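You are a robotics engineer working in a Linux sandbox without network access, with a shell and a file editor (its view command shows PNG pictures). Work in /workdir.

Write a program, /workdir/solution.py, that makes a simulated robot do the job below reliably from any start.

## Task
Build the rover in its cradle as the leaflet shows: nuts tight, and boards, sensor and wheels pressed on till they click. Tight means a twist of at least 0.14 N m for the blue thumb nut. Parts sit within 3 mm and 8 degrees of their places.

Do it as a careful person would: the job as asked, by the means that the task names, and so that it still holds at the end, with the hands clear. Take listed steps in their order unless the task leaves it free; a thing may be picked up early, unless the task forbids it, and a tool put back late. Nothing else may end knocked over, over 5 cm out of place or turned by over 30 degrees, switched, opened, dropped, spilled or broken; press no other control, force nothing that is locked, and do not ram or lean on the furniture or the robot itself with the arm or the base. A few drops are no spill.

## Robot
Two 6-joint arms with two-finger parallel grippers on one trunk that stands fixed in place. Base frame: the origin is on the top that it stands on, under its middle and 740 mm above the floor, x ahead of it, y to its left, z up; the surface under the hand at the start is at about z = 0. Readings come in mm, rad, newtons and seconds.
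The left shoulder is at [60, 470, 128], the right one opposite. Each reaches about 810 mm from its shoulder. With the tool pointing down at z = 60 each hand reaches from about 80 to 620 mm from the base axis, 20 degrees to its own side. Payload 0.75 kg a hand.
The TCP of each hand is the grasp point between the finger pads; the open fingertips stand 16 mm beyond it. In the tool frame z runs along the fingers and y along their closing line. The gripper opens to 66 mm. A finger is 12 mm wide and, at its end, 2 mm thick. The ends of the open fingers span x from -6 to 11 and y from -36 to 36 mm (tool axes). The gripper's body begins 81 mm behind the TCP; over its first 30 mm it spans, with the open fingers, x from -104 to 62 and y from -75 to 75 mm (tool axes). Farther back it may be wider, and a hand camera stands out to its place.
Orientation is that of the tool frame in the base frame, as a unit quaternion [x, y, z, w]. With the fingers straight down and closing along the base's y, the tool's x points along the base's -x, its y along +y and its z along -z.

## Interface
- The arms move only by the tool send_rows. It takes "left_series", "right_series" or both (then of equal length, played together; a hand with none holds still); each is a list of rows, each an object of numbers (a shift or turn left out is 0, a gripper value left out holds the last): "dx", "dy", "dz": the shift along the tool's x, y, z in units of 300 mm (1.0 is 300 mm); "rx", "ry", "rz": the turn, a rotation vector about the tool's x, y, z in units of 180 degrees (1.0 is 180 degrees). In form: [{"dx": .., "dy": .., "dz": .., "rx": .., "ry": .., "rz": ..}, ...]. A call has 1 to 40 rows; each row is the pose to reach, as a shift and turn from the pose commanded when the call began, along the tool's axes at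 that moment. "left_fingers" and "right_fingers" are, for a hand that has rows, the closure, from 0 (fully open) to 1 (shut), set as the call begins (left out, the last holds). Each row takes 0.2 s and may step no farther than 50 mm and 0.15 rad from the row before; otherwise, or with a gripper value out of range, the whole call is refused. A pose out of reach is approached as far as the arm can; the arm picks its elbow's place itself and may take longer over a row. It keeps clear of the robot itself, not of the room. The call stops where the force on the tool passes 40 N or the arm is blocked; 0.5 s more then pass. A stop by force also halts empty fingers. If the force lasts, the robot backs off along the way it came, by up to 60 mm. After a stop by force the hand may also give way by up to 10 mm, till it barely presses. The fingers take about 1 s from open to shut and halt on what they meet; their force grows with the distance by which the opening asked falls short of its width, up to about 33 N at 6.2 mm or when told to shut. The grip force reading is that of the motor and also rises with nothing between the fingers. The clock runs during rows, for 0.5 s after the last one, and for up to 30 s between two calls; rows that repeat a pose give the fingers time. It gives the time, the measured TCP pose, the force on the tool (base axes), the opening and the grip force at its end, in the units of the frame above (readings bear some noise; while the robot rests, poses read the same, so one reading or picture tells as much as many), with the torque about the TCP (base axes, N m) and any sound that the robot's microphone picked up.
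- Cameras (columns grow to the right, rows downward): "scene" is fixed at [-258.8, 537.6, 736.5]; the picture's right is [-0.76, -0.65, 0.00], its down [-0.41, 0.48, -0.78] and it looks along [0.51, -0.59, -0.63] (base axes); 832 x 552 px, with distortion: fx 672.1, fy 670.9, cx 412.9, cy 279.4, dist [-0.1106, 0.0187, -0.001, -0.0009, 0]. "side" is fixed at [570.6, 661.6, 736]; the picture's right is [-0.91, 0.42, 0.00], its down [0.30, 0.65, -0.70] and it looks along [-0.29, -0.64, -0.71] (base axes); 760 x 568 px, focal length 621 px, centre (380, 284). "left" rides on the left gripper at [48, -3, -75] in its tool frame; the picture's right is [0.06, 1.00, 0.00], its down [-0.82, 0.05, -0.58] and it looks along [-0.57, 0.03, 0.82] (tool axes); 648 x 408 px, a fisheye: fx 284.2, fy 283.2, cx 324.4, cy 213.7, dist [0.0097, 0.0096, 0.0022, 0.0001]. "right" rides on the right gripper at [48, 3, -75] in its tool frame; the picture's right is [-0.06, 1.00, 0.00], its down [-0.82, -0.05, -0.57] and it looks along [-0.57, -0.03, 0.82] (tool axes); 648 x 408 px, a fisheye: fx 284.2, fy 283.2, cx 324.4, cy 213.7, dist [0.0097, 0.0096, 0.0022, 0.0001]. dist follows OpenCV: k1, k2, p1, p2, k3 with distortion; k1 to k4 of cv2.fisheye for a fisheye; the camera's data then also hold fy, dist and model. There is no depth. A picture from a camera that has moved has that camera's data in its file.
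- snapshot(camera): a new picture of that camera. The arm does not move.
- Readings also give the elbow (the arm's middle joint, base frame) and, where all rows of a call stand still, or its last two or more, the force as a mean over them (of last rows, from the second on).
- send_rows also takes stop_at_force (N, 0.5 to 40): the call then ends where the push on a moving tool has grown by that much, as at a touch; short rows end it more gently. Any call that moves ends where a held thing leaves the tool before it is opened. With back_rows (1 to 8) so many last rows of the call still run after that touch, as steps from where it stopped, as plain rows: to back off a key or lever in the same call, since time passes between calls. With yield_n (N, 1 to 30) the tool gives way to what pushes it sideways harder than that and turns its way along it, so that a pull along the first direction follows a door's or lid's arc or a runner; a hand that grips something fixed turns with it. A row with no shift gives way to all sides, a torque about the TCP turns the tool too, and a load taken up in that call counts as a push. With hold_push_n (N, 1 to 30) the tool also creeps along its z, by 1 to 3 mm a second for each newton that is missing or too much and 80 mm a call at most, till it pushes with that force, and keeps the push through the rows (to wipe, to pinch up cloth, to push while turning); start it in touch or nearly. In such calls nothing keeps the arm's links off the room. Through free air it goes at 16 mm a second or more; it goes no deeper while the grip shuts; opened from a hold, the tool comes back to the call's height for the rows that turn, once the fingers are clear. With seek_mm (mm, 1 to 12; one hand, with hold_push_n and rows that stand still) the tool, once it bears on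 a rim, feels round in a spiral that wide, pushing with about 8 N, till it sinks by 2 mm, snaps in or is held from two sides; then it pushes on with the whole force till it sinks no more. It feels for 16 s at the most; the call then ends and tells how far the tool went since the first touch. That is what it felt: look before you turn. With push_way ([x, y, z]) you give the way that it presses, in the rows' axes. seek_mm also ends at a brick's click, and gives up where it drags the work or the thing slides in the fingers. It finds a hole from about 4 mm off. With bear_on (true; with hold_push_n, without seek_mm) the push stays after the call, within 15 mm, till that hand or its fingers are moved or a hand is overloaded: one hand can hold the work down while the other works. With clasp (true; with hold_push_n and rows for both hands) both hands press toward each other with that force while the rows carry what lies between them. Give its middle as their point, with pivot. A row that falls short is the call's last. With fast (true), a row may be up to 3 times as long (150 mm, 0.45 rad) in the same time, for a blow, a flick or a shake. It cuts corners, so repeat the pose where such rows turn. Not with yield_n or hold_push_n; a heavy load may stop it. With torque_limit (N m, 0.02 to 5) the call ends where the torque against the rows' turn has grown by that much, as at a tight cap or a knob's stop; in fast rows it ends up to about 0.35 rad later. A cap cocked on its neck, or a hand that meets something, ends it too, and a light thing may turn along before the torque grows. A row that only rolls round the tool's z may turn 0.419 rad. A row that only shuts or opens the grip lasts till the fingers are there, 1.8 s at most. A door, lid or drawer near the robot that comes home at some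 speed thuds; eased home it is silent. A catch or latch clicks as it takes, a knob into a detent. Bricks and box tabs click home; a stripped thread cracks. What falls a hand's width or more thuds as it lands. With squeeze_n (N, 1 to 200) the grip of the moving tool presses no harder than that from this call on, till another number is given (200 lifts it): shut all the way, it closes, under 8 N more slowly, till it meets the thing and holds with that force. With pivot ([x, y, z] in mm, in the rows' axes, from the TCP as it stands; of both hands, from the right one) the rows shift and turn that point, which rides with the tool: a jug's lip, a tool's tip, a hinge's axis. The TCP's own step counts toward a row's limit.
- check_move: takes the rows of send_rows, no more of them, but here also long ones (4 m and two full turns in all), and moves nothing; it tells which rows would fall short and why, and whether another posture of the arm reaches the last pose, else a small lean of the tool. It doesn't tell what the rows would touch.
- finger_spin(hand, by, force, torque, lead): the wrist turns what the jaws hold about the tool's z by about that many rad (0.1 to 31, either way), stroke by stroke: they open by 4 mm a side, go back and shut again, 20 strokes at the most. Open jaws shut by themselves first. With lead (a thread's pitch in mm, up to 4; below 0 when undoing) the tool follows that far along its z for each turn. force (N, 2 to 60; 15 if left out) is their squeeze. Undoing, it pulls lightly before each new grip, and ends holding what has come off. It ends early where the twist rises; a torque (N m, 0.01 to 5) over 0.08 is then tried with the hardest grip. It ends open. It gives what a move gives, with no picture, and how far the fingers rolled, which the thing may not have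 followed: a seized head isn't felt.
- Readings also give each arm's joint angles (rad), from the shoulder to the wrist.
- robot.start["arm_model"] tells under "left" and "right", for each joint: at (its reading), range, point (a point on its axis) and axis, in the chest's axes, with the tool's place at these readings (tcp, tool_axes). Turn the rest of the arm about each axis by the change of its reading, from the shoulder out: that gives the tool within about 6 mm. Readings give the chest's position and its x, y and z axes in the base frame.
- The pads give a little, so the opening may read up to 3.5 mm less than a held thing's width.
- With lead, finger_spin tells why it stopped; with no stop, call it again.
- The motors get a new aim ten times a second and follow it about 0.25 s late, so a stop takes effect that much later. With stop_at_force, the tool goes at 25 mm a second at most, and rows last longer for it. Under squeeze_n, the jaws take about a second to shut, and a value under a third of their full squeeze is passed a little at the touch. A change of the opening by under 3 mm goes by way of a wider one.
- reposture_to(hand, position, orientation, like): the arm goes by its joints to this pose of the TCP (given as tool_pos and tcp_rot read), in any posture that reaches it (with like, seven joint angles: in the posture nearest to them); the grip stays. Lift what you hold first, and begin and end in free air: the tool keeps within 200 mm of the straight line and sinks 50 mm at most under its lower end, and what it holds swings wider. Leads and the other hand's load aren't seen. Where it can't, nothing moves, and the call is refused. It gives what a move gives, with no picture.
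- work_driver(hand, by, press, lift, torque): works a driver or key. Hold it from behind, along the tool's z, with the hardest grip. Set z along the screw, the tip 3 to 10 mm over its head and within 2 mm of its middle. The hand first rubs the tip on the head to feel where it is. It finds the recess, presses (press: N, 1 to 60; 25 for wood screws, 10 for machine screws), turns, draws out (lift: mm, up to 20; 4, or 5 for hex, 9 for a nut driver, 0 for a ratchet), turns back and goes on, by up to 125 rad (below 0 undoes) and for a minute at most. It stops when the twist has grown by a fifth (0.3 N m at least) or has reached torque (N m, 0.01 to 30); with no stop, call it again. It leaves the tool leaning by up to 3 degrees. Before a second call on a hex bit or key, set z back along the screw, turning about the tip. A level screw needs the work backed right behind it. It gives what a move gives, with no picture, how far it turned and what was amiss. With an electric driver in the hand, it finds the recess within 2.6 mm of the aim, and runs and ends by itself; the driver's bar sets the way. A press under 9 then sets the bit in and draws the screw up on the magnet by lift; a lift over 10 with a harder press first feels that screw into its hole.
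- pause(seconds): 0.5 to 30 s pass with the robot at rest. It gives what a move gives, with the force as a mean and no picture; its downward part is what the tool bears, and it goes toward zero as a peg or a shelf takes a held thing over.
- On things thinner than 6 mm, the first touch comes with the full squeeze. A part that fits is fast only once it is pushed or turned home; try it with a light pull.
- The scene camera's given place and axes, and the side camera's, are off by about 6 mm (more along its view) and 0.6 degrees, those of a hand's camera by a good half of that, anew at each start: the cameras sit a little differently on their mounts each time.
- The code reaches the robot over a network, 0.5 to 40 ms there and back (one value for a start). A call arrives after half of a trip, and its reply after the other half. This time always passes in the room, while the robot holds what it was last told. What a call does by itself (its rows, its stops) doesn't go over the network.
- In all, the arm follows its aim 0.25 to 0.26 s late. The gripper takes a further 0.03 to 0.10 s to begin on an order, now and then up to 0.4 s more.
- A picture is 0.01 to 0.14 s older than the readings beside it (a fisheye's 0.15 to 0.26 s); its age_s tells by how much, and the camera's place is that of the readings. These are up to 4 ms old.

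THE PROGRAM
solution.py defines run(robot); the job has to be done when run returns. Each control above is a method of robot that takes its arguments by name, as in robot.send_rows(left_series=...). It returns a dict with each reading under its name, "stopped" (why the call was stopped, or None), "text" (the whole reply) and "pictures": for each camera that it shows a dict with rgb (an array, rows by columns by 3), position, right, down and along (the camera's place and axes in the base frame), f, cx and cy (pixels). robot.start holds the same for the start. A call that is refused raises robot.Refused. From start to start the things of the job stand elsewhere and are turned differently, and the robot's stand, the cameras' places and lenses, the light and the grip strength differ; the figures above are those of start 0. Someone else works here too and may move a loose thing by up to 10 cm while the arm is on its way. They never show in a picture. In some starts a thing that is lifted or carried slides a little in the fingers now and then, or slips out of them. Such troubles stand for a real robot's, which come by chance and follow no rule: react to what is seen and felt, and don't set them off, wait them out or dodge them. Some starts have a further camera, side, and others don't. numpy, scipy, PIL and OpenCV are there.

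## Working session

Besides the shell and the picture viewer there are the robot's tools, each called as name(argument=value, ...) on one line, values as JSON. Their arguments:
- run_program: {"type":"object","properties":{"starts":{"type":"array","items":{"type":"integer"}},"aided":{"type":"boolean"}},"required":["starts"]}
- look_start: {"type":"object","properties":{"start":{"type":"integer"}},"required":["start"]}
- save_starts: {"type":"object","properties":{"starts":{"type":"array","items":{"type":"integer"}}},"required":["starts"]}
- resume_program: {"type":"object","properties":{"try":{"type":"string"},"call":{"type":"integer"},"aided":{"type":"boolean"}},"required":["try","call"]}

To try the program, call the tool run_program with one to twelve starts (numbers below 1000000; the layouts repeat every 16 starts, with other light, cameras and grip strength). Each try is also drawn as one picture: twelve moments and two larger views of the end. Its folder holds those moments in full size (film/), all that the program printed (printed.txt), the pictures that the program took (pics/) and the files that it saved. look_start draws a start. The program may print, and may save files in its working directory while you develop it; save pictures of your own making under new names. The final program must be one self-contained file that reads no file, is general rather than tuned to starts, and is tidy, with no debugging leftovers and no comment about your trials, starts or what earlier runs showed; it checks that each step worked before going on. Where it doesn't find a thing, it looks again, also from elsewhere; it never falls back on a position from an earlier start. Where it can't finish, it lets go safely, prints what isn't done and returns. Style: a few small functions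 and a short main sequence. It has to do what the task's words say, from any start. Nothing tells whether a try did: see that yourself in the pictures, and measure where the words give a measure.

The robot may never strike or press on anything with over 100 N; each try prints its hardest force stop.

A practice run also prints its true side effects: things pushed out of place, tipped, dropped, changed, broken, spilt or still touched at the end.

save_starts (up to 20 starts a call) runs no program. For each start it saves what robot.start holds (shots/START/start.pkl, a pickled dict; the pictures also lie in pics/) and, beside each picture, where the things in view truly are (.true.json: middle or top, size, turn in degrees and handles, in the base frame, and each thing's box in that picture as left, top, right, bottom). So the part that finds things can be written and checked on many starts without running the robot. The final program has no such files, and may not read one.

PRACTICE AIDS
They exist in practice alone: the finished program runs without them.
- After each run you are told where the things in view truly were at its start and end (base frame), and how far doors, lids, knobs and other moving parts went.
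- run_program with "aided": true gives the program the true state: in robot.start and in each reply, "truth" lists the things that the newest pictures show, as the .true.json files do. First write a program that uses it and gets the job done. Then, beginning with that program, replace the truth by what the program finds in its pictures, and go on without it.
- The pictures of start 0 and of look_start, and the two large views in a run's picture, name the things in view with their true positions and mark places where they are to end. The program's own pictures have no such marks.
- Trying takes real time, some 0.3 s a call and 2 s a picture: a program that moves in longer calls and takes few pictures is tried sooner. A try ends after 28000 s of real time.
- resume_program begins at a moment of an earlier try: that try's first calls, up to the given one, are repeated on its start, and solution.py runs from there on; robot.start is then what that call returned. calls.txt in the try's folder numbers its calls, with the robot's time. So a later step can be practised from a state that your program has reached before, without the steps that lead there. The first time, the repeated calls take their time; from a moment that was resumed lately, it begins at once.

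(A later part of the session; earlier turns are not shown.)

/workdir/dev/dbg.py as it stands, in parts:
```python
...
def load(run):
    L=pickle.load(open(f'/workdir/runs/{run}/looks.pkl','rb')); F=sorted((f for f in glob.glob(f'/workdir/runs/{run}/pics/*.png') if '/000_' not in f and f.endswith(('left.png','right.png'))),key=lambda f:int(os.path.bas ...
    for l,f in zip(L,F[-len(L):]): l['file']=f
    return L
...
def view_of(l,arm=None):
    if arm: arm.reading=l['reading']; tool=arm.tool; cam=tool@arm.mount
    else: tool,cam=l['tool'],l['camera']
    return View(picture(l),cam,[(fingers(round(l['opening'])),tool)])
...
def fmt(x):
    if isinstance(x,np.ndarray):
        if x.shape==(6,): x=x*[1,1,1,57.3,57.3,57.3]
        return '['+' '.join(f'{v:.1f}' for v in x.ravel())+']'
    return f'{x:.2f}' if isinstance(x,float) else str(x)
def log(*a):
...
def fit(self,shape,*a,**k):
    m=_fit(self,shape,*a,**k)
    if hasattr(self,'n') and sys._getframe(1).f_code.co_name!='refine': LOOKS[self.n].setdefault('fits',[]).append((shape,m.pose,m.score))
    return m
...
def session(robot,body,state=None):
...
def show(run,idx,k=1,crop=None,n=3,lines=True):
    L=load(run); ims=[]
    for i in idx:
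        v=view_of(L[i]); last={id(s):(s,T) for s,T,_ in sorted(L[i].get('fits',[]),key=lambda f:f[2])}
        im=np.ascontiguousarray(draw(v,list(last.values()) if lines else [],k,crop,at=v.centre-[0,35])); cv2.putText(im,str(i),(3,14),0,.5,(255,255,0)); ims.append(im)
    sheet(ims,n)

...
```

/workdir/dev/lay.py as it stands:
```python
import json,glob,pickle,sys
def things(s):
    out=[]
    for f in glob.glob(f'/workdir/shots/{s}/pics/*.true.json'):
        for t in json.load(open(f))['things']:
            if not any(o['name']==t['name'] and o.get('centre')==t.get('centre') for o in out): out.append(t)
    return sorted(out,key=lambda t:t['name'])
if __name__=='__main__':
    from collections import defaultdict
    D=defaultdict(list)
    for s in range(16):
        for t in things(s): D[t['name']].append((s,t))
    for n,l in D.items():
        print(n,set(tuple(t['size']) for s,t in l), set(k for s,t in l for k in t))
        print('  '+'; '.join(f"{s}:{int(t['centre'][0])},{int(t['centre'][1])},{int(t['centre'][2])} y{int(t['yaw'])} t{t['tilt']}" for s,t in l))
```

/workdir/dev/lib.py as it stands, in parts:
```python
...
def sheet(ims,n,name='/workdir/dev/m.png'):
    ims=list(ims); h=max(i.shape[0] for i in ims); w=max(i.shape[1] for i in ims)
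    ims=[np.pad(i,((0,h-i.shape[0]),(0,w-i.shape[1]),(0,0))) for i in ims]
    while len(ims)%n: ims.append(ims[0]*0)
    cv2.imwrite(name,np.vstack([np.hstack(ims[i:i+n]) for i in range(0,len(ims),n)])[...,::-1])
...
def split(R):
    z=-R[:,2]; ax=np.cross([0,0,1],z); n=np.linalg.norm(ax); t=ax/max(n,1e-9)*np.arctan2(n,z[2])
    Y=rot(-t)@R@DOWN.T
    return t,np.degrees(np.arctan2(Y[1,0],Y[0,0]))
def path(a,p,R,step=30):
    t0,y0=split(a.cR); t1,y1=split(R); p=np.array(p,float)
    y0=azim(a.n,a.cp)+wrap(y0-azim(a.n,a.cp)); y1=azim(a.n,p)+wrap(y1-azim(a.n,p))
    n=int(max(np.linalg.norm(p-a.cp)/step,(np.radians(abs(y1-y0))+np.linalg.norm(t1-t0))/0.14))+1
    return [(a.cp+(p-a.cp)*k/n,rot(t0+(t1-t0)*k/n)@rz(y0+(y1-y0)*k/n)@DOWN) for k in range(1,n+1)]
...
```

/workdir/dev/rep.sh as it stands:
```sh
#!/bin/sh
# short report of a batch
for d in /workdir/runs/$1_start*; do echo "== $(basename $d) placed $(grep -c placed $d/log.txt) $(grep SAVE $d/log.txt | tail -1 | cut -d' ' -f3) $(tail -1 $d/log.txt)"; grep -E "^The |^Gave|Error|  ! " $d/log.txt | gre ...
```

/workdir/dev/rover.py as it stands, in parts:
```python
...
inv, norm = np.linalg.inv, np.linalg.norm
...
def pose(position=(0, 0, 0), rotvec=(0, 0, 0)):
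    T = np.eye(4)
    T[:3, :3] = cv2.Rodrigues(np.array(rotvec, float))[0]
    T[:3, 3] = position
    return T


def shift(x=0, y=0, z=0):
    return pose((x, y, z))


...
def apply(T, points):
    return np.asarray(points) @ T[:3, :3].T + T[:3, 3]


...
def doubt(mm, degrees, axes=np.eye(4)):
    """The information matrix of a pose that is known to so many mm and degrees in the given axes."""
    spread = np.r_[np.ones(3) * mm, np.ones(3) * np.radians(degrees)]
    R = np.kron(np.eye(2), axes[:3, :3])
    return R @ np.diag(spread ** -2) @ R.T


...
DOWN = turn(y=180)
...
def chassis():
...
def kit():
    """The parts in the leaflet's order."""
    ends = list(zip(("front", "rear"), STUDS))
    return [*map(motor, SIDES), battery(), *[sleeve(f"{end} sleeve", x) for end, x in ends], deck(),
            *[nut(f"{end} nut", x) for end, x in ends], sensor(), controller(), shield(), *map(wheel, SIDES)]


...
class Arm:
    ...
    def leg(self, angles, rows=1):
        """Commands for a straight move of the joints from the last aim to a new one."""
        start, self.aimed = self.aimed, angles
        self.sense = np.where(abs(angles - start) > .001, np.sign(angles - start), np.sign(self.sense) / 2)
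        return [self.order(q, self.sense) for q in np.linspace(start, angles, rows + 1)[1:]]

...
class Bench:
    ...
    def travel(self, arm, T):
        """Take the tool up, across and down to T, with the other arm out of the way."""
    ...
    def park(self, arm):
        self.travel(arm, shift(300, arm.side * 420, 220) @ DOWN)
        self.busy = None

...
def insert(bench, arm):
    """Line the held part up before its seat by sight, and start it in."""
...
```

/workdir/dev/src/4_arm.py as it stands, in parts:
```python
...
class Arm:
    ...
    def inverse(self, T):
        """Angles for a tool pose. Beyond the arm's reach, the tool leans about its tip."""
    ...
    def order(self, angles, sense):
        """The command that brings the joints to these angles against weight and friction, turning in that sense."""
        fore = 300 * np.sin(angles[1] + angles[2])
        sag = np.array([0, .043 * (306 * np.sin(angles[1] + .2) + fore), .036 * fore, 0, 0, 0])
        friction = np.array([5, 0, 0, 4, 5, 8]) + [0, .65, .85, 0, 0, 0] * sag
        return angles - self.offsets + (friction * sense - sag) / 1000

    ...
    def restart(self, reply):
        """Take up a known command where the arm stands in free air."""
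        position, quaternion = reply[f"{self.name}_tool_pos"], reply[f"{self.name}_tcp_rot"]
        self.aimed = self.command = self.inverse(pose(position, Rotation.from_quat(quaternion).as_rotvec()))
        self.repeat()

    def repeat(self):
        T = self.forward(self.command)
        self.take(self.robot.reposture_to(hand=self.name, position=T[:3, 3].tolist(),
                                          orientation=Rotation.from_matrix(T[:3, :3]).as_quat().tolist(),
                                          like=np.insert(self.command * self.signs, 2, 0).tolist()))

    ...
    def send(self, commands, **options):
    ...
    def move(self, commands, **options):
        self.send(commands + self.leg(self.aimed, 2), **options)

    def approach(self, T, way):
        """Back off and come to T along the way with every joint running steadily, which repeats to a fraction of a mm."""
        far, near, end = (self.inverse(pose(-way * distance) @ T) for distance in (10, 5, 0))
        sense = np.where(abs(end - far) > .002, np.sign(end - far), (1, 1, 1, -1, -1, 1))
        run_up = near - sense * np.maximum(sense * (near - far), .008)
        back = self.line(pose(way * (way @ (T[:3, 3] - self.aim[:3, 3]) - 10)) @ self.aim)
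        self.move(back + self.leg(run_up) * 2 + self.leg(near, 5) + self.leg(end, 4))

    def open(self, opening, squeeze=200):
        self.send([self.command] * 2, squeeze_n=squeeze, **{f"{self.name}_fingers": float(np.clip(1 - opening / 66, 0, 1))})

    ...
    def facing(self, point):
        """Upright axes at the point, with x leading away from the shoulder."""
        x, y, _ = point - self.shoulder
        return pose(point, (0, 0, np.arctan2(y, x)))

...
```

View /workdir/dev/m.png

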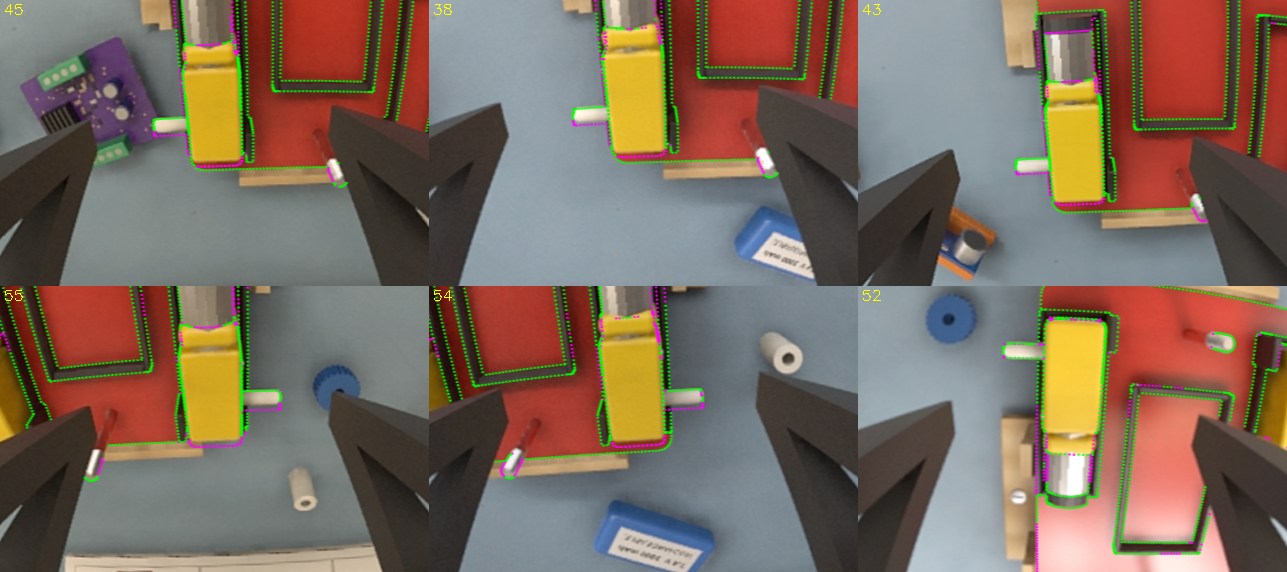

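```bash
cd /workdir/dev;  python3 -c "
from dbg import *
ims=[]
for r,i in (('038_start1',34),('038_start1',35),('038_start1',42),('038_start11',36),('038_start11',50)):
    show(r,[i],2.2,(120,350),1); ims.append(cv2.imread('m.png')[...,::-1])
sheet(ims,5)"; grep -v " pick " ../runs/038_start11/log.txt | sed -n 2,30p | cut -c1-115
```

```text
77/34 right motor right 11.72 10.14 0 [49.9 -73.9 -3.3] [0.0 10.0 0.0]
86/37 closed [0.6 -0.9 1.4 -0.1 0.1 0.3] 17.60
87/37 SAVE t=185
89/38 miss [2.7 0.8 24.6 1.3 -0.8 0.1] 0.74 0.95 [-0.6 0.0 0.3 -0.8 -0.6 -0.3] [1.1 2.2 2.5]
91/39 miss [0.2 -1.3 7.7 -0.5 0.0 0.1] 0.79 0.95 [-0.6 -0.1 0.3 -0.5 -0.5 -0.2] [1.5 2.4 -0.6]
93/40 miss [-0.4 -0.0 12.1 0.3 -0.1 0.0] 0.75 0.93 [-0.6 0.1 0.3 -0.9 -0.5 -0.3] [-4.9 -8.1 -0.2]
94/40 dipped
95/41 miss [-0.6 -0.4 2.2 -0.4 -0.2 0.2] 0.76 0.92 [-0.8 -0.1 0.5 -0.7 -1.0 -0.3] [0.3 1.0 1.5]
97/41 pressed
98/42 miss [-0.9 -0.8 -0.1 -1.2 2.0 0.7] 0.69 0.91 [-0.5 -0.2 0.6 -0.3 1.0 -0.5] [-1.1 -2.3 -0.7]
102/43 placed [-1.2 -0.2 -0.1 0.3 2.5 0.5] 0.80 0.84
102/43 SAVE t=208
110/43 left motor left 5.65 10.44 0 [76.3 246.6 -2.1] [-15.7 0.0 179.3]
117/45 closed [0.1 -2.5 -0.6 -1.0 -0.6 -0.1] 17.80
118/45 SAVE t=232
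120/46 miss [1.2 -1.8 25.9 0.4 -0.2 -0.1] 0.82 0.78 [0.7 -0.0 -0.6 0.6 -0.1 0.2] [0.4 -1.2 3.4]
122/47 miss [-0.2 -0.6 12.4 -0.7 -0.7 0.2] 0.66 0.77 [0.8 0.1 -0.6 0.1 0.6 0.0] [-0.2 0.5 0.0]
124/48 miss [-0.1 0.2 7.0 -0.1 -0.3 0.1] 0.64 0.76 [0.9 0.1 -0.7 0.1 0.8 0.0] [0.2 0.9 0.3]
125/48 dipped
126/49 miss [-0.5 0.0 4.1 0.4 0.3 -0.2] 0.71 0.77 [0.9 0.1 -0.8 0.3 0.5 0.0] [-0.4 1.7 -0.1]
128/50 miss [-0.5 -0.0 1.0 0.5 0.2 -0.2] 0.64 0.77 [0.7 0.1 -0.6 0.3 0.6 -0.1] [-0.8 1.1 -0.1]
130/50 pressed
131/51 miss [0.0 0.1 0.6 0.5 0.1 -0.4] 0.65 0.78 [0.8 0.1 -0.8 -0.0 0.6 -0.0] [0.9 1.9 -0.2]
135/52 placed [-0.0 -0.0 -0.5 -0.1 0.1 -0.3] 0.76 0.72
135/52 SAVE t=256
The battery: no arm can bring it to its place.
   truth [('ar motor', 227, 90, 45, 90), ('r sleeve', 20, 170, 11, 0), ('ar motor', 226, -9, 48, 90), ('r sleeve', 
145/52 SETBACK
The battery: no arm can bring it to its place.
```

View /workdir/dev/m.png

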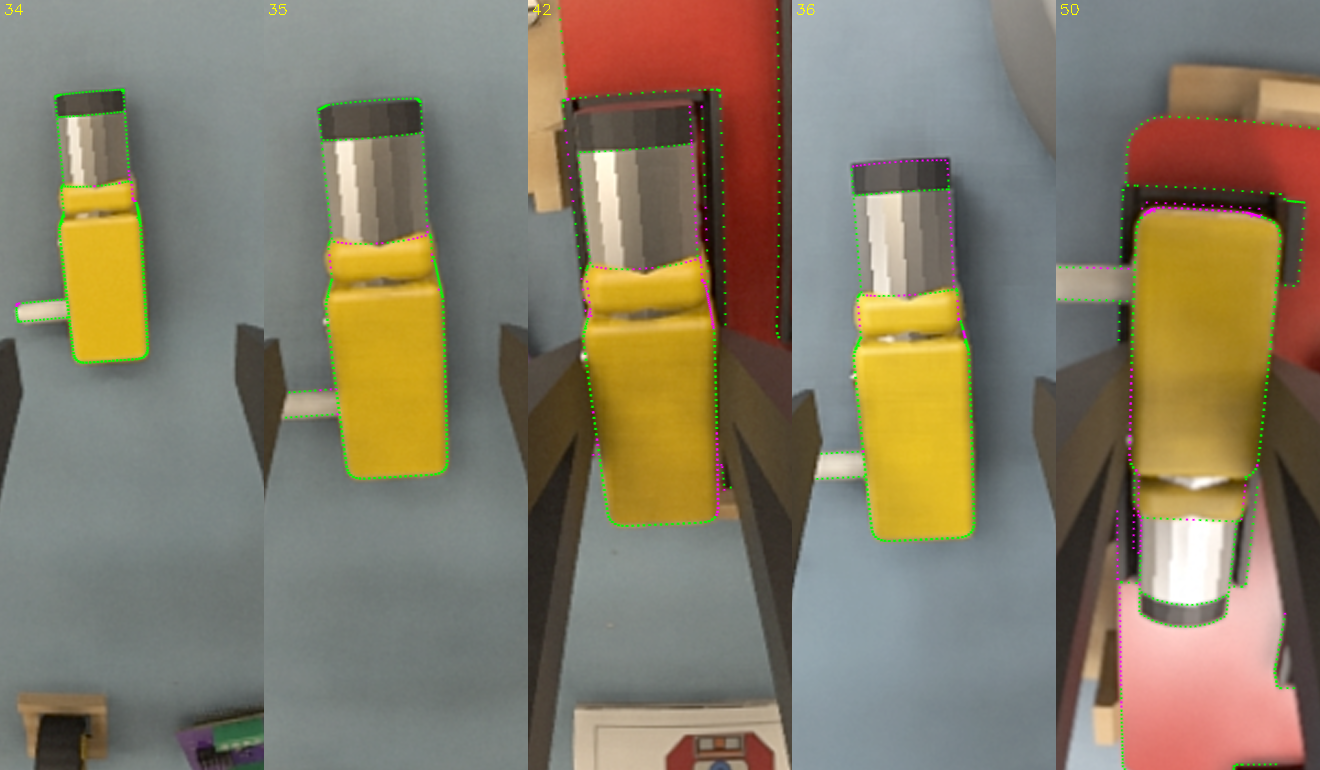

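```bash
cd /workdir; cat > solution.py <<'E'
import sys; sys.path.insert(0,'/workdir/dev')
from dbg import *
def body(b):
    for a in b.arms: a.restart(b.robot.start); b.park(a)
    a=b.arms[0]; rng=np.random.default_rng(0)
    for P in ((250,-120,110),(390,-20,110)):
        b.travel(a,shift(*P)@DOWN)
        def trial(name,f):
            E=[]
            for k in range(10):
                T=shift(*(P+rng.uniform(-2,2,3)))@DOWN; f(T); E.append(np.r_[(a.reading-a.inverse(T))*1000,(a.tool-T)[:3,3]@a.facing(np.array(P))[:3,:3]])
            E=np.array(E); print(f'{name:14s}',E.mean(0).round(1),E.std(0).round(1))
        trial('old',lambda T:a.approach(T,-Z))
        S=np.array([1,1,1,-1,-1,1])
        for s,rows in ((.006,1),(.012,1),(.012,3),(.025,1),(.025,3)):
            def f(T):
                q=a.inverse(T); a.move(a.leg(q-S*s)*3+a.leg(q,rows)+[a.order(q,S)]*2)
            trial(f'step {s} {rows}',f)
        def f(T):
            q=a.inverse(T); a.move(a.leg(q-S*.012)*3+a.leg(q,1))
        trial('step nohold',f)
        def f(T):
            q=a.inverse(T); a.aimed=q; a.send([a.order(q,S*(-1)**k*m) for k,m in enumerate(np.linspace(2.2,.6,10)) for _ in range(2)]+[a.order(q,0)])
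        trial('degauss',f)
def run(robot): session(robot,body)
E
```

```text
(no output)
```

run_program(starts=[1], aided=true)

```text
start 1: the program ran to its end; ended at 450 s after 166 calls; force stops 0; side effects: none; picture: runs/039_start1/film.png
truly, at the start (base frame, mm): gear motor middle [172.0, 85.0, 11.0], turned -145.0 degrees; spacer sleeve middle [196.0, -79.0, 11.0], turned -45.0 degrees; gear motor middle [157.0, -192.0, 11.0], turned 9.0 degrees; spacer sleeve middle [483.0, 79.0, 11.0], turned -44.0 degrees; battery pack middle [91.0, 8.0, 9.0], turned 155.0 degrees; rover deck middle [382.0, 359.0, 10.0], turned -126.0 degrees; rover wheel middle [390.0, 185.0, 27.0], turned 0.0 degrees; blue thumb nut middle [580.0, -146.0, 7.0], turned -177.0 degrees; rover wheel middle [390.0, -205.0, 27.0], turned 0.0 degrees; blue thumb nut middle [416.0, 89.0, 7.0], turned -123.0 degrees; rover controller board middle [183.0, -296.0, 5.0], turned 17.0 degrees; motor shield middle [400.0, -117.0, 10.0], turned -163.0 degrees; distance sensor middle [459.0, 165.0, 14.0], turned 106.0 degrees; rover chassis middle [339.0, -10.0, 45.0], turned -90.0 degrees; rover leaflet middle [656.0, 113.0, 133.0], turned -90.0 degrees
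truly, at the end (base frame, mm): gear motor middle [172.0, 85.0, 11.0], turned -145.0 degrees; spacer sleeve middle [196.0, -79.0, 11.0], turned -45.0 degrees; gear motor middle [157.0, -192.0, 11.0], turned 9.0 degrees; spacer sleeve middle [483.0, 79.0, 11.0], turned -44.0 degrees; battery pack middle [91.0, 8.0, 9.0], turned 155.0 degrees; rover deck middle [382.0, 359.0, 10.0], turned -126.0 degrees; rover wheel middle [390.0, 185.0, 27.0], turned 0.0 degrees; blue thumb nut middle [580.0, -146.0, 7.0], turned -177.0 degrees; rover wheel middle [390.0, -205.0, 27.0], turned 0.0 degrees; blue thumb nut middle [416.0, 89.0, 7.0], turned -123.0 degrees; rover controller board middle [183.0, -296.0, 5.0], turned 17.0 degrees; motor shield middle [400.0, -117.0, 10.0], turned -163.0 degrees; distance sensor middle [459.0, 165.0, 14.0], turned 106.0 degrees; rover chassis middle [339.0, -10.0, 45.0], turned -90.0 degrees; rover leaflet middle [656.0, 113.0, 133.0], turned -90.0 degrees
```

```bash
cat /workdir/runs/039_start1/log.txt
```

```text
old            [-0.8  1.1 -1.6 -1.1 -3.2  1.4  1.1 -0.5 -0. ] [1.1 1.4 2.1 1.8 1.7 2.  0.4 0.4 0.5]
step 0.006 1   [-0.4 -0.4  2.7 -2.7 -2.8  0.1 -0.2 -0.7 -0.6] [1.3 1.8 3.  0.5 2.1 3.8 0.8 0.5 0.6]
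step 0.012 1   [ 1.7 -1.1  3.4 -1.9 -2.8  1.6 -0.5  0.3 -0.5] [3.2 2.9 3.4 1.1 3.7 4.1 0.7 1.2 0.8]
step 0.012 3   [ 0.3  0.1  1.5 -1.8 -0.9  1.5 -0.3 -0.2 -0.5] [1.1 1.5 2.4 1.5 3.1 1.5 0.5 0.4 0.6]
step 0.025 1   [ 1.3 -1.3  2.6 -1.2 -1.8  2.2 -0.4  0.3 -0.2] [2.  2.5 3.  1.  2.1 2.4 0.9 0.7 0.5]
step 0.025 3   [ 0.6 -1.   3.7 -2.8 -3.6  2.5 -0.4 -0.3 -0.6] [1.1 2.1 2.9 1.7 2.4 2.6 0.9 0.4 0.4]
step nohold    [-0.3 -2.5 -2.7 -0.1 -2.4  0.9  1.3 -0.2  1.8] [2.3 1.6 2.7 2.3 3.2 3.9 0.4 0.6 0.7]
degauss        [-0.2  0.9 -3.   1.1 -1.3 -2.   1.2  0.1  0.5] [1.9 1.5 2.5 1.3 2.7 2.3 0.9 0.8 0.8]
old            [-1.1 -1.5  5.9 -0.4 -5.  -0.7 -0.  -0.7 -0.9] [1.3 3.  3.9 2.4 5.2 2.8 0.6 0.4 2. ]
step 0.006 1   [ 0.9 -0.1  9.9 -2.  -2.7  0.8 -1.3  0.1 -2.9] [1.1 4.  6.9 1.4 3.3 1.4 0.7 0.6 1.1]
step 0.012 1   [ 1.7  3.2 -0.4 -1.4  0.8  2.7 -0.2  0.7 -1.7] [1.3 6.2 9.6 1.3 4.9 1.  1.2 0.7 1.3]
step 0.012 3   [-0.8  2.2  5.1 -0.8 -1.5  1.8 -0.7 -0.6 -2.7] [1.2 4.2 6.  1.3 5.  2.3 0.7 0.6 2.1]
step 0.025 1   [ 2.4  4.1 -2.4 -1.8  1.8  0.5 -0.   1.  -1.6] [ 1.5  7.1 12.8  0.9  6.4  1.8  1.1  0.9  1. ]
step 0.025 3   [ 0.4  2.3  2.5 -1.3 -1.   1.3 -0.3 -0.1 -2. ] [ 1.   7.1 11.9  1.8  5.1  1.7  1.2  0.6  1. ]
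step nohold    [-0.2 -0.9  1.8  0.1 -0.1  1.8 -0.3 -0.1 -0.1] [ 1.4  5.2 10.4  2.6  6.4  1.5  0.8  0.6  1. ]
degauss        [ 0.   0.1  0.4  1.2 -2.1 -0.   0.3  0.3 -0.2] [1.4 5.8 8.5 1.  6.1 1.7 0.9 0.8 2.4]
real 180 cpu 4
```

```bash
cd /workdir; cat > solution.py <<'E'
import sys; sys.path.insert(0,'/workdir/dev')
from dbg import *
def body(b):
    for a in b.arms: a.restart(b.robot.start); b.park(a)
    a=b.arms[0]; R={}
    for P in ((200,-250,110),(380,-30,110)):
        b.travel(a,shift(*P)@DOWN); q0=a.aimed.copy()
        for j in (0,1,4):
          for mode in ('creep','repost','step'):
            d=np.eye(6)[j]; a.move(a.leg(q0-d*.02)*2+a.leg(q0,3)); c0=a.command.copy(); E=[]
            for k in range(20):
                c=c0+d*.0005*k
                if mode=='creep': a.send([c]*2)
                elif mode=='repost': a.command=c; a.repeat()
                else: a.send([c-d*.04]*3+[c+d*.01]*3)
                E.append(np.r_[(a.reading-q0)*1000,a.force])
            R[P[0],j,mode]=np.array(E); print(P[0],j,mode,' '.join(f'{e[j]-E[0][j]:.1f}' for e in E),'|',np.ptp(E,axis=0).round(1))
    pickle.dump(R,open('R.pkl','wb'))
def run(robot): session(robot,body)
E
```

```text
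(no output)
```

run_program(starts=[1], aided=true)

```text
start 1: the program ran to its end; ended at 459 s after 384 calls; force stops 0; side effects: none; picture: runs/040_start1/film.png
truly, at the start (base frame, mm): gear motor middle [172.0, 85.0, 11.0], turned -145.0 degrees; spacer sleeve middle [196.0, -79.0, 11.0], turned -45.0 degrees; gear motor middle [157.0, -192.0, 11.0], turned 9.0 degrees; spacer sleeve middle [483.0, 79.0, 11.0], turned -44.0 degrees; battery pack middle [91.0, 8.0, 9.0], turned 155.0 degrees; rover deck middle [382.0, 359.0, 10.0], turned -126.0 degrees; rover wheel middle [390.0, 185.0, 27.0], turned 0.0 degrees; blue thumb nut middle [580.0, -146.0, 7.0], turned -177.0 degrees; rover wheel middle [390.0, -205.0, 27.0], turned 0.0 degrees; blue thumb nut middle [416.0, 89.0, 7.0], turned -123.0 degrees; rover controller board middle [183.0, -296.0, 5.0], turned 17.0 degrees; motor shield middle [400.0, -117.0, 10.0], turned -163.0 degrees; distance sensor middle [459.0, 165.0, 14.0], turned 106.0 degrees; rover chassis middle [339.0, -10.0, 45.0], turned -90.0 degrees; rover leaflet middle [656.0, 113.0, 133.0], turned -90.0 degrees
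truly, at the end (base frame, mm): gear motor middle [172.0, 85.0, 11.0], turned -145.0 degrees; spacer sleeve middle [196.0, -79.0, 11.0], turned -45.0 degrees; gear motor middle [157.0, -192.0, 11.0], turned 9.0 degrees; spacer sleeve middle [483.0, 79.0, 11.0], turned -44.0 degrees; battery pack middle [91.0, 8.0, 9.0], turned 155.0 degrees; rover deck middle [382.0, 359.0, 10.0], turned -126.0 degrees; rover wheel middle [390.0, 185.0, 27.0], turned 0.0 degrees; blue thumb nut middle [580.0, -146.0, 7.0], turned -177.0 degrees; rover wheel middle [390.0, -205.0, 27.0], turned 0.0 degrees; blue thumb nut middle [416.0, 89.0, 7.0], turned -123.0 degrees; rover controller board middle [183.0, -296.0, 5.0], turned 17.0 degrees; motor shield middle [400.0, -117.0, 10.0], turned -163.0 degrees; distance sensor middle [459.0, 165.0, 14.0], turned 106.0 degrees; rover chassis middle [339.0, -10.0, 45.0], turned -90.0 degrees; rover leaflet middle [656.0, 113.0, 133.0], turned -90.0 degrees
```

```bash
cat /workdir/runs/040_start1/log.txt | grep -v '  !'
```

```text
200 0 creep 0.0 0.1 0.2 0.2 0.3 0.3 0.2 0.4 4.7 4.2 4.3 5.0 5.0 6.7 6.9 6.9 6.9 7.0 7.4 8.6 | [8.6 1.9 1.  2.5 5.7 1.  3.2 2.8 2.2]
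200 0 repost 0.0 0.0 0.2 0.2 0.2 4.3 4.4 4.6 4.6 9.2 9.2 9.4 9.4 9.4 13.3 13.3 13.3 13.3 13.3 13.3 | [13.3  0.9  1.1  2.2  3.7  0.   3.4  4.1  2.3]
200 0 step 0.0 0.7 0.6 3.7 6.1 5.6 8.3 7.5 3.6 5.5 7.8 10.3 9.4 8.4 8.6 12.2 9.2 15.6 14.4 17.2 | [17.2  3.2  4.5  8.7 10.9  7.   4.3  7.8  3.8]
200 1 creep 0.0 0.1 0.1 0.1 0.2 0.2 0.6 2.4 2.4 2.3 5.4 5.6 5.5 5.2 8.9 9.5 11.2 11.1 11.1 10.5 | [ 6.1 11.2  1.9  7.2  7.3  5.   3.5  3.6  4. ]
200 1 repost 0.0 0.6 0.6 0.7 0.9 0.9 5.0 8.6 8.6 8.6 9.9 9.9 9.9 9.9 9.9 10.0 9.9 10.0 10.1 9.7 | [ 1.5 10.1  1.7  0.5  6.7  0.   3.   2.8  2.9]
200 1 step 0.0 3.2 4.9 1.6 4.9 6.6 6.8 4.4 5.2 6.9 7.0 11.5 10.4 4.9 6.7 10.2 8.6 11.6 11.8 6.9 | [ 1.  11.8  2.1  3.2  7.4  7.   3.7  2.8  2.9]
200 4 creep 0.0 -0.1 0.3 0.3 0.3 0.3 0.2 0.1 0.1 -0.2 -0.7 -0.4 -0.3 -0.2 -0.2 -0.2 -0.1 -0.5 2.9 2.9 | [0.6 6.3 3.9 2.1 3.6 1.  4.7 5.  2.3]
200 4 repost 0.0 0.0 -0.1 -0.1 -0.1 -0.1 0.0 0.1 0.0 0.1 0.1 6.7 6.6 6.6 6.5 6.6 6.6 6.6 6.6 6.6 | [0.2 0.6 0.5 4.1 6.8 0.  2.8 5.1 2.6]
200 4 step 0.0 3.6 1.6 3.8 6.1 2.2 -0.5 6.5 3.6 3.4 5.6 3.8 10.7 13.0 12.6 8.6 8.6 8.8 8.5 15.7 | [ 2.2  2.2  2.3  3.3 16.1  5.   3.7  7.8  3. ]
380 0 creep 0.0 0.1 -0.4 -0.3 -0.2 0.0 0.1 0.3 0.3 1.9 2.2 2.3 2.3 3.2 3.7 3.6 3.7 3.7 3.8 3.9 | [ 4.3  3.9  7.8  3.3 11.8  0.  10.9 14.9  5.4]
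380 0 repost 0.0 0.0 0.2 0.4 0.5 0.6 0.7 0.7 0.9 0.9 2.0 2.1 2.2 3.7 3.9 5.1 5.1 5.2 5.4 7.5 | [ 7.5  0.7  5.1  0.4  3.9  0.   9.3 12.1  4.1]
380 0 step 0.0 -2.1 -4.0 -1.0 -0.0 3.4 3.1 6.6 8.0 7.9 6.4 5.4 6.3 5.7 6.8 6.7 10.3 8.8 8.2 7.9 | [14.2  2.3 27.   7.2 22.4  5.  13.7 20.1  4.8]
380 1 creep 0.0 0.0 0.1 0.9 1.1 1.2 1.5 1.7 1.8 1.9 1.6 1.2 2.0 2.2 1.9 2.1 4.9 4.9 5.1 4.9 | [ 0.3  5.1 10.6  1.  14.1  0.  12.1 14.6  6. ]
380 1 repost 0.0 -0.6 -0.6 -0.6 -0.8 -0.6 -1.2 -1.1 -1.1 -1.1 -1.3 -1.3 -1.3 -1.3 -1.4 -1.8 -1.9 -1.8 -1.8 -1.7 | [ 0.4  1.9 12.1  0.1 13.8  2.  11.3 15.   3.8]
380 1 step 0.0 3.5 1.5 6.5 9.1 8.9 7.2 7.3 3.4 5.3 11.2 14.3 13.8 6.2 14.5 22.5 15.6 21.2 19.4 21.0 | [ 1.  22.5 21.9  5.  19.   2.   8.5 12.1  4.9]
380 4 creep 0.0 0.0 -3.0 -6.8 -6.7 -6.6 -6.7 -6.9 -6.9 -11.4 -11.8 -11.5 -11.5 -15.2 2.0 2.0 1.9 4.1 3.9 2.2 | [ 0.4  5.5 17.9  0.1 19.3  0.  13.1 16.9  4.3]
380 4 repost 0.0 2.4 2.4 2.4 2.3 2.3 2.3 1.9 8.8 8.9 9.1 9.0 8.9 8.9 8.7 8.6 8.6 4.0 5.6 5.6 | [0.6 2.6 2.1 1.9 9.1 0.  7.  8.7 2.9]
380 4 step 0.0 -3.7 -8.9 0.3 -1.9 4.6 -6.8 -2.3 2.9 -5.4 8.8 3.1 -0.2 -3.9 4.6 11.7 1.7 4.8 7.1 -1.8 | [ 0.7  2.8 15.9  5.1 20.6  0.  10.3 14.   4.3]
real 206 cpu 4
```

```bash
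cd /workdir
cd dev; cat > t3.py <<'E'
from dbg import *
def seated(run):
    L=load(run); names=[p.name for p in kit()]
    idx=[int(l.split()[0].split('/')[1]) for l in open(f'../runs/{run}/log.txt') if ' placed' in l]
    C=chassis(); K=kit()
    for i in range(idx[0],len(L),3):
        f=[x for x in L[i].get('fits',[]) if len(x[0].prisms)>20]
        if not f or f[0][2]<.5: continue
        v=view_of(L[i]); others=[(s,T) for s,T,_ in L[i]['fits'] if len(s.prisms)<=20]
        P=[p for p,j in zip(K[:3],idx) if j<i]
        r=v.fit(C.shape,f[0][1],doubt(5,2),others+[(p.shape,f[0][1]@p.seat) for p in P],5)
        out=f'{i} {r.score:.2f} {fmt(apply(inv(r.pose),v.eye).round())}'
        for p in P:
            m=v.fit(p.shape,r.pose@p.seat,doubt(5,.3),others+[(C.shape,r.pose)]+[(o.shape,r.pose@o.seat) for o in P if o is not p],5)
            out+=f' | {m.score:.2f} '+fmt((inv(r.pose@p.seat)@m.pose)[:3,3])
        print(out)
seated('038_start0'); seated('038_start10')
E
python3 t3.py | head -40; cat cal_p.py | head -60
```

```text
42 0.91 [-2.0 -36.0 142.0]
45 0.77 [78.0 43.0 130.0] | 0.88 [-0.7 -2.2 -2.1]
48 0.78 [80.0 47.0 118.0] | 0.77 [-0.7 -1.4 -0.9]
51 0.80 [79.0 45.0 115.0] | 0.78 [-0.7 -1.3 -0.9]
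57 0.73 [40.0 0.0 114.0] | 0.67 [-0.3 -1.0 -1.0] | 0.68 [-0.4 0.2 -0.6]
60 0.70 [44.0 0.0 118.0] | 0.67 [-0.4 -0.9 -1.3] | 0.76 [-0.6 0.5 -1.3]
63 0.72 [42.0 1.0 113.0] | 0.67 [-0.3 -0.9 -1.1] | 0.72 [-0.5 0.5 -1.2]
66 0.71 [43.0 -1.0 113.0] | 0.66 [-0.3 -0.7 -1.0] | 0.70 [-0.5 0.4 -1.0]
69 0.70 [42.0 2.0 115.0] | 0.68 [-0.3 -0.7 -1.2] | 0.73 [-0.6 0.4 -1.2]
72 0.78 [41.0 3.0 155.0] | 0.77 [-0.2 -0.6 -1.9] | 0.90 [-0.4 0.2 -1.8]
78 0.90 [3.0 0.0 152.0] | 0.54 [0.5 -0.1 -0.2] | 0.48 [0.2 0.5 0.5] | 0.92 [-0.6 0.1 -1.6]
81 0.91 [3.0 1.0 138.0] | 0.40 [0.5 -0.1 -0.1] | 0.58 [0.3 0.4 -0.2] | 0.90 [-0.7 0.1 -1.6]
84 0.86 [4.0 1.0 129.0] | 0.58 [0.2 -0.1 -0.5] | 0.48 [0.5 0.5 -0.6] | 0.93 [-0.6 0.3 -1.6]
87 0.77 [4.0 1.0 103.0] | 0.64 [0.2 0.6 0.6] | 0.60 [0.4 0.7 2.0] | 1.00 [-0.4 0.3 -1.7]
93 0.84 [13.0 56.0 118.0] | 0.76 [-0.0 -1.5 -1.5] | 0.84 [0.4 -0.2 -2.1] | 0.80 [-0.3 -0.5 -1.9]
96 0.83 [14.0 55.0 113.0] | 0.77 [0.0 -0.9 -0.8] | 0.85 [0.7 -0.3 -2.4] | 0.81 [-0.3 -0.5 -1.8]
99 0.69 [15.0 55.0 97.0] | 0.75 [-0.1 -1.9 -2.0] | 0.84 [0.2 -0.0 -1.5] | 0.81 [-0.3 -0.6 -1.6]
102 0.65 [16.0 55.0 80.0] | 0.78 [-0.1 -2.7 -1.6] | 0.71 [0.4 -0.1 -1.5] | 0.72 [-0.3 -0.9 -1.5]
108 0.76 [47.0 2.0 149.0] | 0.61 [-0.6 -0.8 -2.3] | 0.96 [-0.0 -0.2 -0.4] | 0.00 [-0.0 0.0 0.0]
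111 0.72 [47.0 2.0 138.0] | 0.59 [-0.4 0.5 0.6] | 0.66 [-0.2 -0.5 0.6] | 0.00 [0.0 0.0 0.0]
117 0.88 [45.0 1.0 156.0] | 0.95 [-0.6 -1.0 -3.1] | 0.97 [-0.6 0.8 -3.0] | 0.00 [0.0 0.0 0.0]
126 0.81 [49.0 2.0 136.0] | 0.58 [-0.5 0.4 0.1] | 0.72 [-0.6 0.2 -1.3] | 0.00 [-0.0 0.0 0.0]
47 0.90 [3.0 -32.0 130.0]
53 0.77 [103.0 45.0 99.0] | 0.90 [-0.8 -0.8 -0.8]
56 0.75 [102.0 43.0 99.0] | 0.85 [-0.9 -1.1 -1.1]
59 0.82 [103.0 42.0 124.0] | 0.80 [-0.9 -1.0 -1.2]
65 0.72 [40.0 2.0 109.0] | 0.63 [-0.4 -0.4 -0.8] | 0.69 [-0.0 -0.2 -0.0]
68 0.79 [39.0 2.0 137.0] | 0.71 [-0.3 -0.7 -1.6] | 0.79 [-0.3 -0.2 -1.1]
71 0.90 [-81.0 30.0 151.0] | 0.79 [0.1 -0.3 -0.3] | 0.83 [0.1 -0.1 -0.2] | 0.78 [-0.6 -1.4 0.4]
74 0.89 [-80.0 29.0 137.0] | 0.76 [0.2 -0.5 -0.4] | 0.72 [-0.2 -0.1 0.5] | 0.00 [0.0 -0.0 0.0]
77 0.91 [-79.0 28.0 114.0] | 0.85 [-0.8 0.4 1.0] | 0.00 [0.0 0.0 0.0] | 0.83 [-0.9 0.5 -0.8]
80 0.92 [-79.0 28.0 99.0] | 0.80 [-0.4 0.2 0.4] | 0.00 [0.0 0.0 0.0] | 1.00 [-0.9 0.4 -0.9]
from tools import *
def rr(a0,a1,b0,b1,r):
    cs=[(a1-r,b1-r),(a0+r,b1-r),(a0+r,b0+r),(a1-r,b0+r)]
    return np.vstack([arc(*c,r,90*k,90,4) for k,c in enumerate(cs)])
def soft(col,x0,x1,y0,y1,z0,z1,r):
    c=r*.586; o=rr(x0,x1,y0,y1,r); i=rr(x0+c,x1-c,y0+c,y1-c,r-c)
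    return [prism(col,i,z0,z0+c,top=o),prism(col,o,z0+c,z1-c),prism(col,o,z1-c,z1,top=i)]
def motor(s,g0,w,h,r,c0,cw,ch,cr,mw,mr,e0,sx,sr,sl,L):
    can=np.clip(arc(0,0,mr),[-mw,-99],[mw,99]); can=can[cv2.convexHull(np.float32(can),returnPoints=False)[:,0]]
    a=np.degrees(np.arccos(mw/mr)); can=np.vstack([arc(0,h/2,mr,k+a,180-2*a,6) for k in (0,180)])
    return Shape(soft('yellow',g0,32.5,-w,w,0,h,r)+[prism('yellow',rr(-cw,cw,h/2-ch,h/2+ch,cr),c0,g0,0),prism('steel',can,e0,c0,0),prism('black',can,L,e0,0),
      rod('white',h/2,sx,sr,*sorted((s*w,s*sl)),1)],1)
def sensor(b0,bh,p0,h,w,t,cy,cz,cr,c0,pw,z0,z1):
    return Shape([box('orange',b0,9,-w,w,0,bh),box('orange',p0,9,-w,w,bh,h),box('blue',p0-t,p0,-pw,pw,z0,z1)]+[rod('steel',s*cy,cz,cr,c0,p0-t,0) for s in(-1,1)]+[rod('vague',s*cy,cz,cr-1,c0-.1,c0,0) for s in(-1,1)],1)
def board(L,t,h0,h1,hi,ho,hh,u0,u1,uw,uh,ax,bx,ay,ar,k0,k1,ka,kb,kh):
    return Shape([box('green',-L,L,-27,27,0,t,2),box('steel',u0,u1,-uw,uw,t,uh),box('vague',k0,k1,ka,kb,t,kh)]+[box('black',h0,h1,s*hi,s*ho,t,hh) for s in(-1,1)]+[rod('table',x,s*ay,ar,t-.1,t+.02) for x in(ax,bx) for s in (-1,1)],1.2)
def shield(L,z0,a0,a1,ai,ao,ah,k0,k1,kw,kh,cx,cy,cr,ch):
    return Shape([box('purple',-L,L,-27,27,z0,10,2),box('black',k0,k1,-kw,kw,10,kh)]+[p for s in(-1,1) for p in (box('mint',a0,a1,s*ai,s*ao,10,ah),box('vague',-23,23,s*22,s*26,0,z0),rod('vague',cx,s*cy,cr,10,ch))],1.2)
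def battery(w,h,r,lx,ly):
    return Shape(soft('blue',-34,34,-w,w,0,h,r)+[box('white',-lx,lx,-ly,ly,h-.1,h+.1)],1.2)
def deck(w,t,r,a0,a1,aw,ar,h0,h1,hr,p0,p1,py,pr,ph,qr,qh):
    return Shape([box('white',-70,70,-w,w,0,t,r),box('white',a0,a1,-aw,aw,0,t,ar)]+[rod('hole',x,0,hr,t-.1,t+.02) for x in (h0,h1)]+[p for x in (p0,p1) for s in (-1,1) for p in (rod('black',x,s*py,pr,t,ph),rod('black',x,s*py,qr,ph,qh))],1.5)
def wheel(R,w,r):
    return Shape([rod('black',0,0,R,-w,w,1),rod('yellow',0,0,r,-w-.05,-w,1),rod('yellow',0,0,r,w,w+.05,1)],1.5)
def nut(z0,h,hr,br):
    return Shape([rod('blue',0,0,11,z0,h),rod('blue',0,0,br,0,z0),rod('black',0,0,hr,h-.1,h+.02)],.7)
def sleeve(R,hr):
    return Shape([rod('white',0,0,R,0,22.6),rod('hole',0,0,hr,22.5,22.62)],.8)
J={'motorR':(lambda **k:motor(-1,**k),'gear',dict(g0=-4.5,w=9.4,h=22.4,r=1.5,c0=-11.5,cw=8.5,ch=11,cr=4,mw=7.6,mr=10,e0=-28.5,sx=18.5,sr=2.7,sl=23,L=-32.5),turn(z=-4)@shift(1,7)),
'sensor':(sensor,'sensor',dict(b0=-9,bh=6,p0=4,h=28,w=23,t=1.6,cy=12.5,cz=17.5,cr=8,c0=-9.5,pw=22.5,z0=7,z1=27),turn(z=90)),
'board':(board,'controller',dict(L=37,t=1.6,h0=-23.5,h1=23.5,hi=21.8,ho=26.5,hh=10,u0=22,u1=37.5,uw=6,uh=9,ax=-31.7,bx=31.7,ay=16.2,ar=2,k0=-22,k1=13,ka=-16,kb=-4,kh=5),turn(z=90)@shift(1)),
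'shield':(shield,'shield',dict(L=30,z0=8.4,a0=-12,a1=12,ai=18.5,ao=26.5,ah=20,k0=7.5,k1=23.5,kw=8,kh=18,cx=-18,cy=6,cr=4,ch=19),turn(z=90)@shift(1.5)),
'battery':(battery,'batt',dict(w=17,h=18,r=3,lx=27,ly=12),turn(z=90)),
'deck':(deck,'deck',dict(w=28.5,t=4,r=7,a0=28,a1=59,aw=52,ar=4,h0=-58,h1=58,hr=3,p0=-29,p1=34.5,py=16.2,pr=3.5,ph=9,qr=1.5,qh=14),turn(z=90)@shift(z=8)@turn(y=5)),
'wheel':(wheel,'wheel',dict(R=27.5,w=10,r=22),shift(z=27.3)),
'nut':(nut,'nut',dict(z0=4,h=13,hr=2.5,br=6),shift()),
'sleeve':(sleeve,'sleeve',dict(R=6,hr=3),shift())}
if __name__=='__main__':
  ims=[]
  for tag,(mk,name,par,off) in J.items():
    if sys.argv[1:] and tag not in sys.argv[1:]: continue
    C=load('005_start13',[tag]); V=[];Ts=[];O=[];P=[];G=[]; sh=mk(**par); Ms={h:mount([c for c in C if c['hand']==h]) for h in {c['hand'] for c in C}}
    for c in C:
        v=View(c); oth=[(fingers(66),inv(Ms[c['hand']]))]; t=min(truth(c,name),key=lambda t:norm(t['centre']-c['p']))
        g=inv(cam5(c))@shift(*t['centre'][:2])@turn(z=t['yaw']*(tag!='wheel'))@off
        U,s=search(v,sh,g,oth,good=.6,n=25,st=2 if c['hand']=='right' else 6,sr=.02,reaches=(8,5,3,2) if c['hand']=='right' else (16,12,8,5,3,2))
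        if s>.4: V.append(v);Ts.append(U);O.append(oth); G.append(c)
    T0=None; P=None
    if all(c['hand']=='right' for c in G):
        W=[cam5(c)@U for c,U in zip(G,Ts)]; d=np.median([difference(w,W[0]) for w in W],0); Wm=moved(W[0],d); print('world',Wm[:3,3],rotvec(Wm)*57.3)
        T0=[inv(cam5(c))@Wm for c in G]; P=[np.diag([1.]*3+[1/.01**2]*3)]*len(G)
    print(tag,len(V),len(C)); par,Ts=calibrate(mk,par,V,Ts,O,sig=1,reaches=(4,4,3,3,2,2,2),T0=T0,priors=P)
    ims+=[draw(V[i],[(mk(**par),Ts[i])],*((1,(360,300)) if tag=='deck' else (4,(90,75)) if tag in('nut','sleeve') else (2,(180,150))),O[i]) for i in (0,2)]
  sheet(ims,min(len(ims),6))
```

```bash
cd /workdir; grep -h placed runs/038_start{0,2,10,15}/log.txt; grep -B14 -m1 "^The deck" runs/038_start0/log.txt | cut -c1-130; grep SAVE runs/038_start0/log.txt | tr '\n' ' '; cd dev; python3 -c "
from dbg import *
ims=[]
for r,i in (('038_start10',0),('038_start2',0),('038_start0',0)):
    i=[int(l.split()[0].split('/')[1]) for l in open(f'../runs/{r}/log.txt') if 'SETBACK' in l][0]
    show(r,[i],1,(480,400),1); ims.append(cv2.imread('m.png')[...,::-1])
sheet(ims,3)"
```

```text
102/42 placed [0.5 -0.6 -1.8 -0.6 0.1 0.2] 0.87 0.88
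139/53 placed [-0.6 0.3 -1.0 0.4 0.6 -0.8] 0.84 0.74
188/72 placed [-0.9 0.0 -1.8 -0.0 -0.4 0.4] 0.99 0.78
272/88 placed [0.1 0.4 0.4 0.3 -0.2 0.1] 1.00 0.85
345/103 placed [-0.7 0.3 0.7 0.3 -0.0 0.0] 0.90 0.74
117/49 placed [0.2 0.1 -1.0 0.1 0.0 -0.3] 0.84 0.86
166/66 placed [-0.3 0.2 -0.5 -0.2 -0.2 -1.0] 0.69 0.84
201/78 placed [-0.4 0.3 -0.5 0.6 0.7 0.2] 0.97 0.79
249/94 placed [-1.2 0.6 2.3 0.4 -0.0 0.1] 0.99 0.93
110/47 placed [0.5 -0.3 -1.7 -0.4 -0.5 0.2] 0.87 0.89
153/59 placed [-0.2 -0.0 -0.3 -0.3 0.1 -0.3] 0.84 0.82
181/68 placed [-0.2 0.4 -0.4 0.5 -0.8 0.2] 0.82 0.73
225/81 placed [-0.8 0.8 2.6 0.0 0.0 -0.0] 0.94 0.86
94/38 placed [-1.2 -0.3 -1.1 0.5 2.3 0.7] 0.76 0.81
140/54 placed [-1.6 -0.3 -1.3 -0.3 1.6 0.2] 0.74 0.67
178/68 placed [0.2 0.3 -0.7 1.0 -0.0 -0.1] 0.96 0.76
228/86 placed [-0.6 -0.2 1.3 0.3 -0.2 0.0] 0.99 0.75
272/102 placed [-0.5 0.1 1.1 0.2 0.3 -0.0] 0.98 0.60
341/102 miss [-0.3 0.1 0.4 0.6 1.0 -1.5] 0.45 0.58 [0.0 0.0 -0.2 0.2 0.1 -0.1] [0.7 -2.2 0.4]
345/103 placed [-0.7 0.3 0.7 0.3 -0.0 0.0] 0.90 0.74
345/103 SAVE t=484
349/103 deck left 10.15 11.95 0 [486.7 298.3 6.0] [-15.7 0.0 179.3]
353/105 pick [0.1 -0.3 0.3 0.2 -0.1 0.2] [-0.1 0.3 0.1 -0.1 0.1 0.2]
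355/105 closed [0.5 0.3 0.8 -0.2 -0.2 -0.1] 54.90
356/105 SAVE t=504
359/106 miss [-1.3 -0.2 29.1 -1.8 -0.6 -0.1] 0.87 0.75 [0.2 0.1 0.1 0.1 -0.1 -0.2] [-6.0 13.1 -3.1]
361/107 miss [-0.8 0.7 7.8 -0.3 0.3 0.1] 0.87 0.66 [0.2 0.1 0.1 0.1 -0.2 -0.2] [-2.4 4.7 -4.2]
363/108 miss [-0.4 -0.4 25.1 -1.4 -0.8 -0.3] 0.88 0.77 [0.2 0.1 0.1 0.1 -0.2 -0.2] [-4.9 8.0 -1.7]
365/109 miss [-0.9 0.8 15.7 -0.4 -0.2 0.2] 0.89 0.72 [0.2 0.1 0.0 0.1 -0.4 -0.2] [-5.1 8.8 -2.2]
367/110 miss [0.8 -0.2 21.5 -0.9 -0.5 0.3] 0.89 0.70 [0.2 0.1 0.0 0.1 -0.4 -0.2] [-5.4 11.2 -1.2]
369/111 miss [-0.5 0.3 13.9 -0.4 -0.2 -0.1] 0.88 0.66 [0.2 0.1 0.0 0.1 -0.5 -0.2] [-1.5 3.3 -1.0]
370/111 dipped
The deck: the rover is not where it was.
67/30 SAVE t=136 81/33 SAVE t=174 102/42 SAVE t=207 118/44 SAVE t=231 139/53 SAVE t=265 150/55 SAVE t=283 188/72 SAVE t=348 247/77 SAVE t=381 272/88 SAVE t=416 315/90 SAVE t=440 345/103 SAVE t=484 356/105 SAVE t=504 394/116 SAVE t=588 424/123 SAVE t=657 458/132 SAVE t=733 
```

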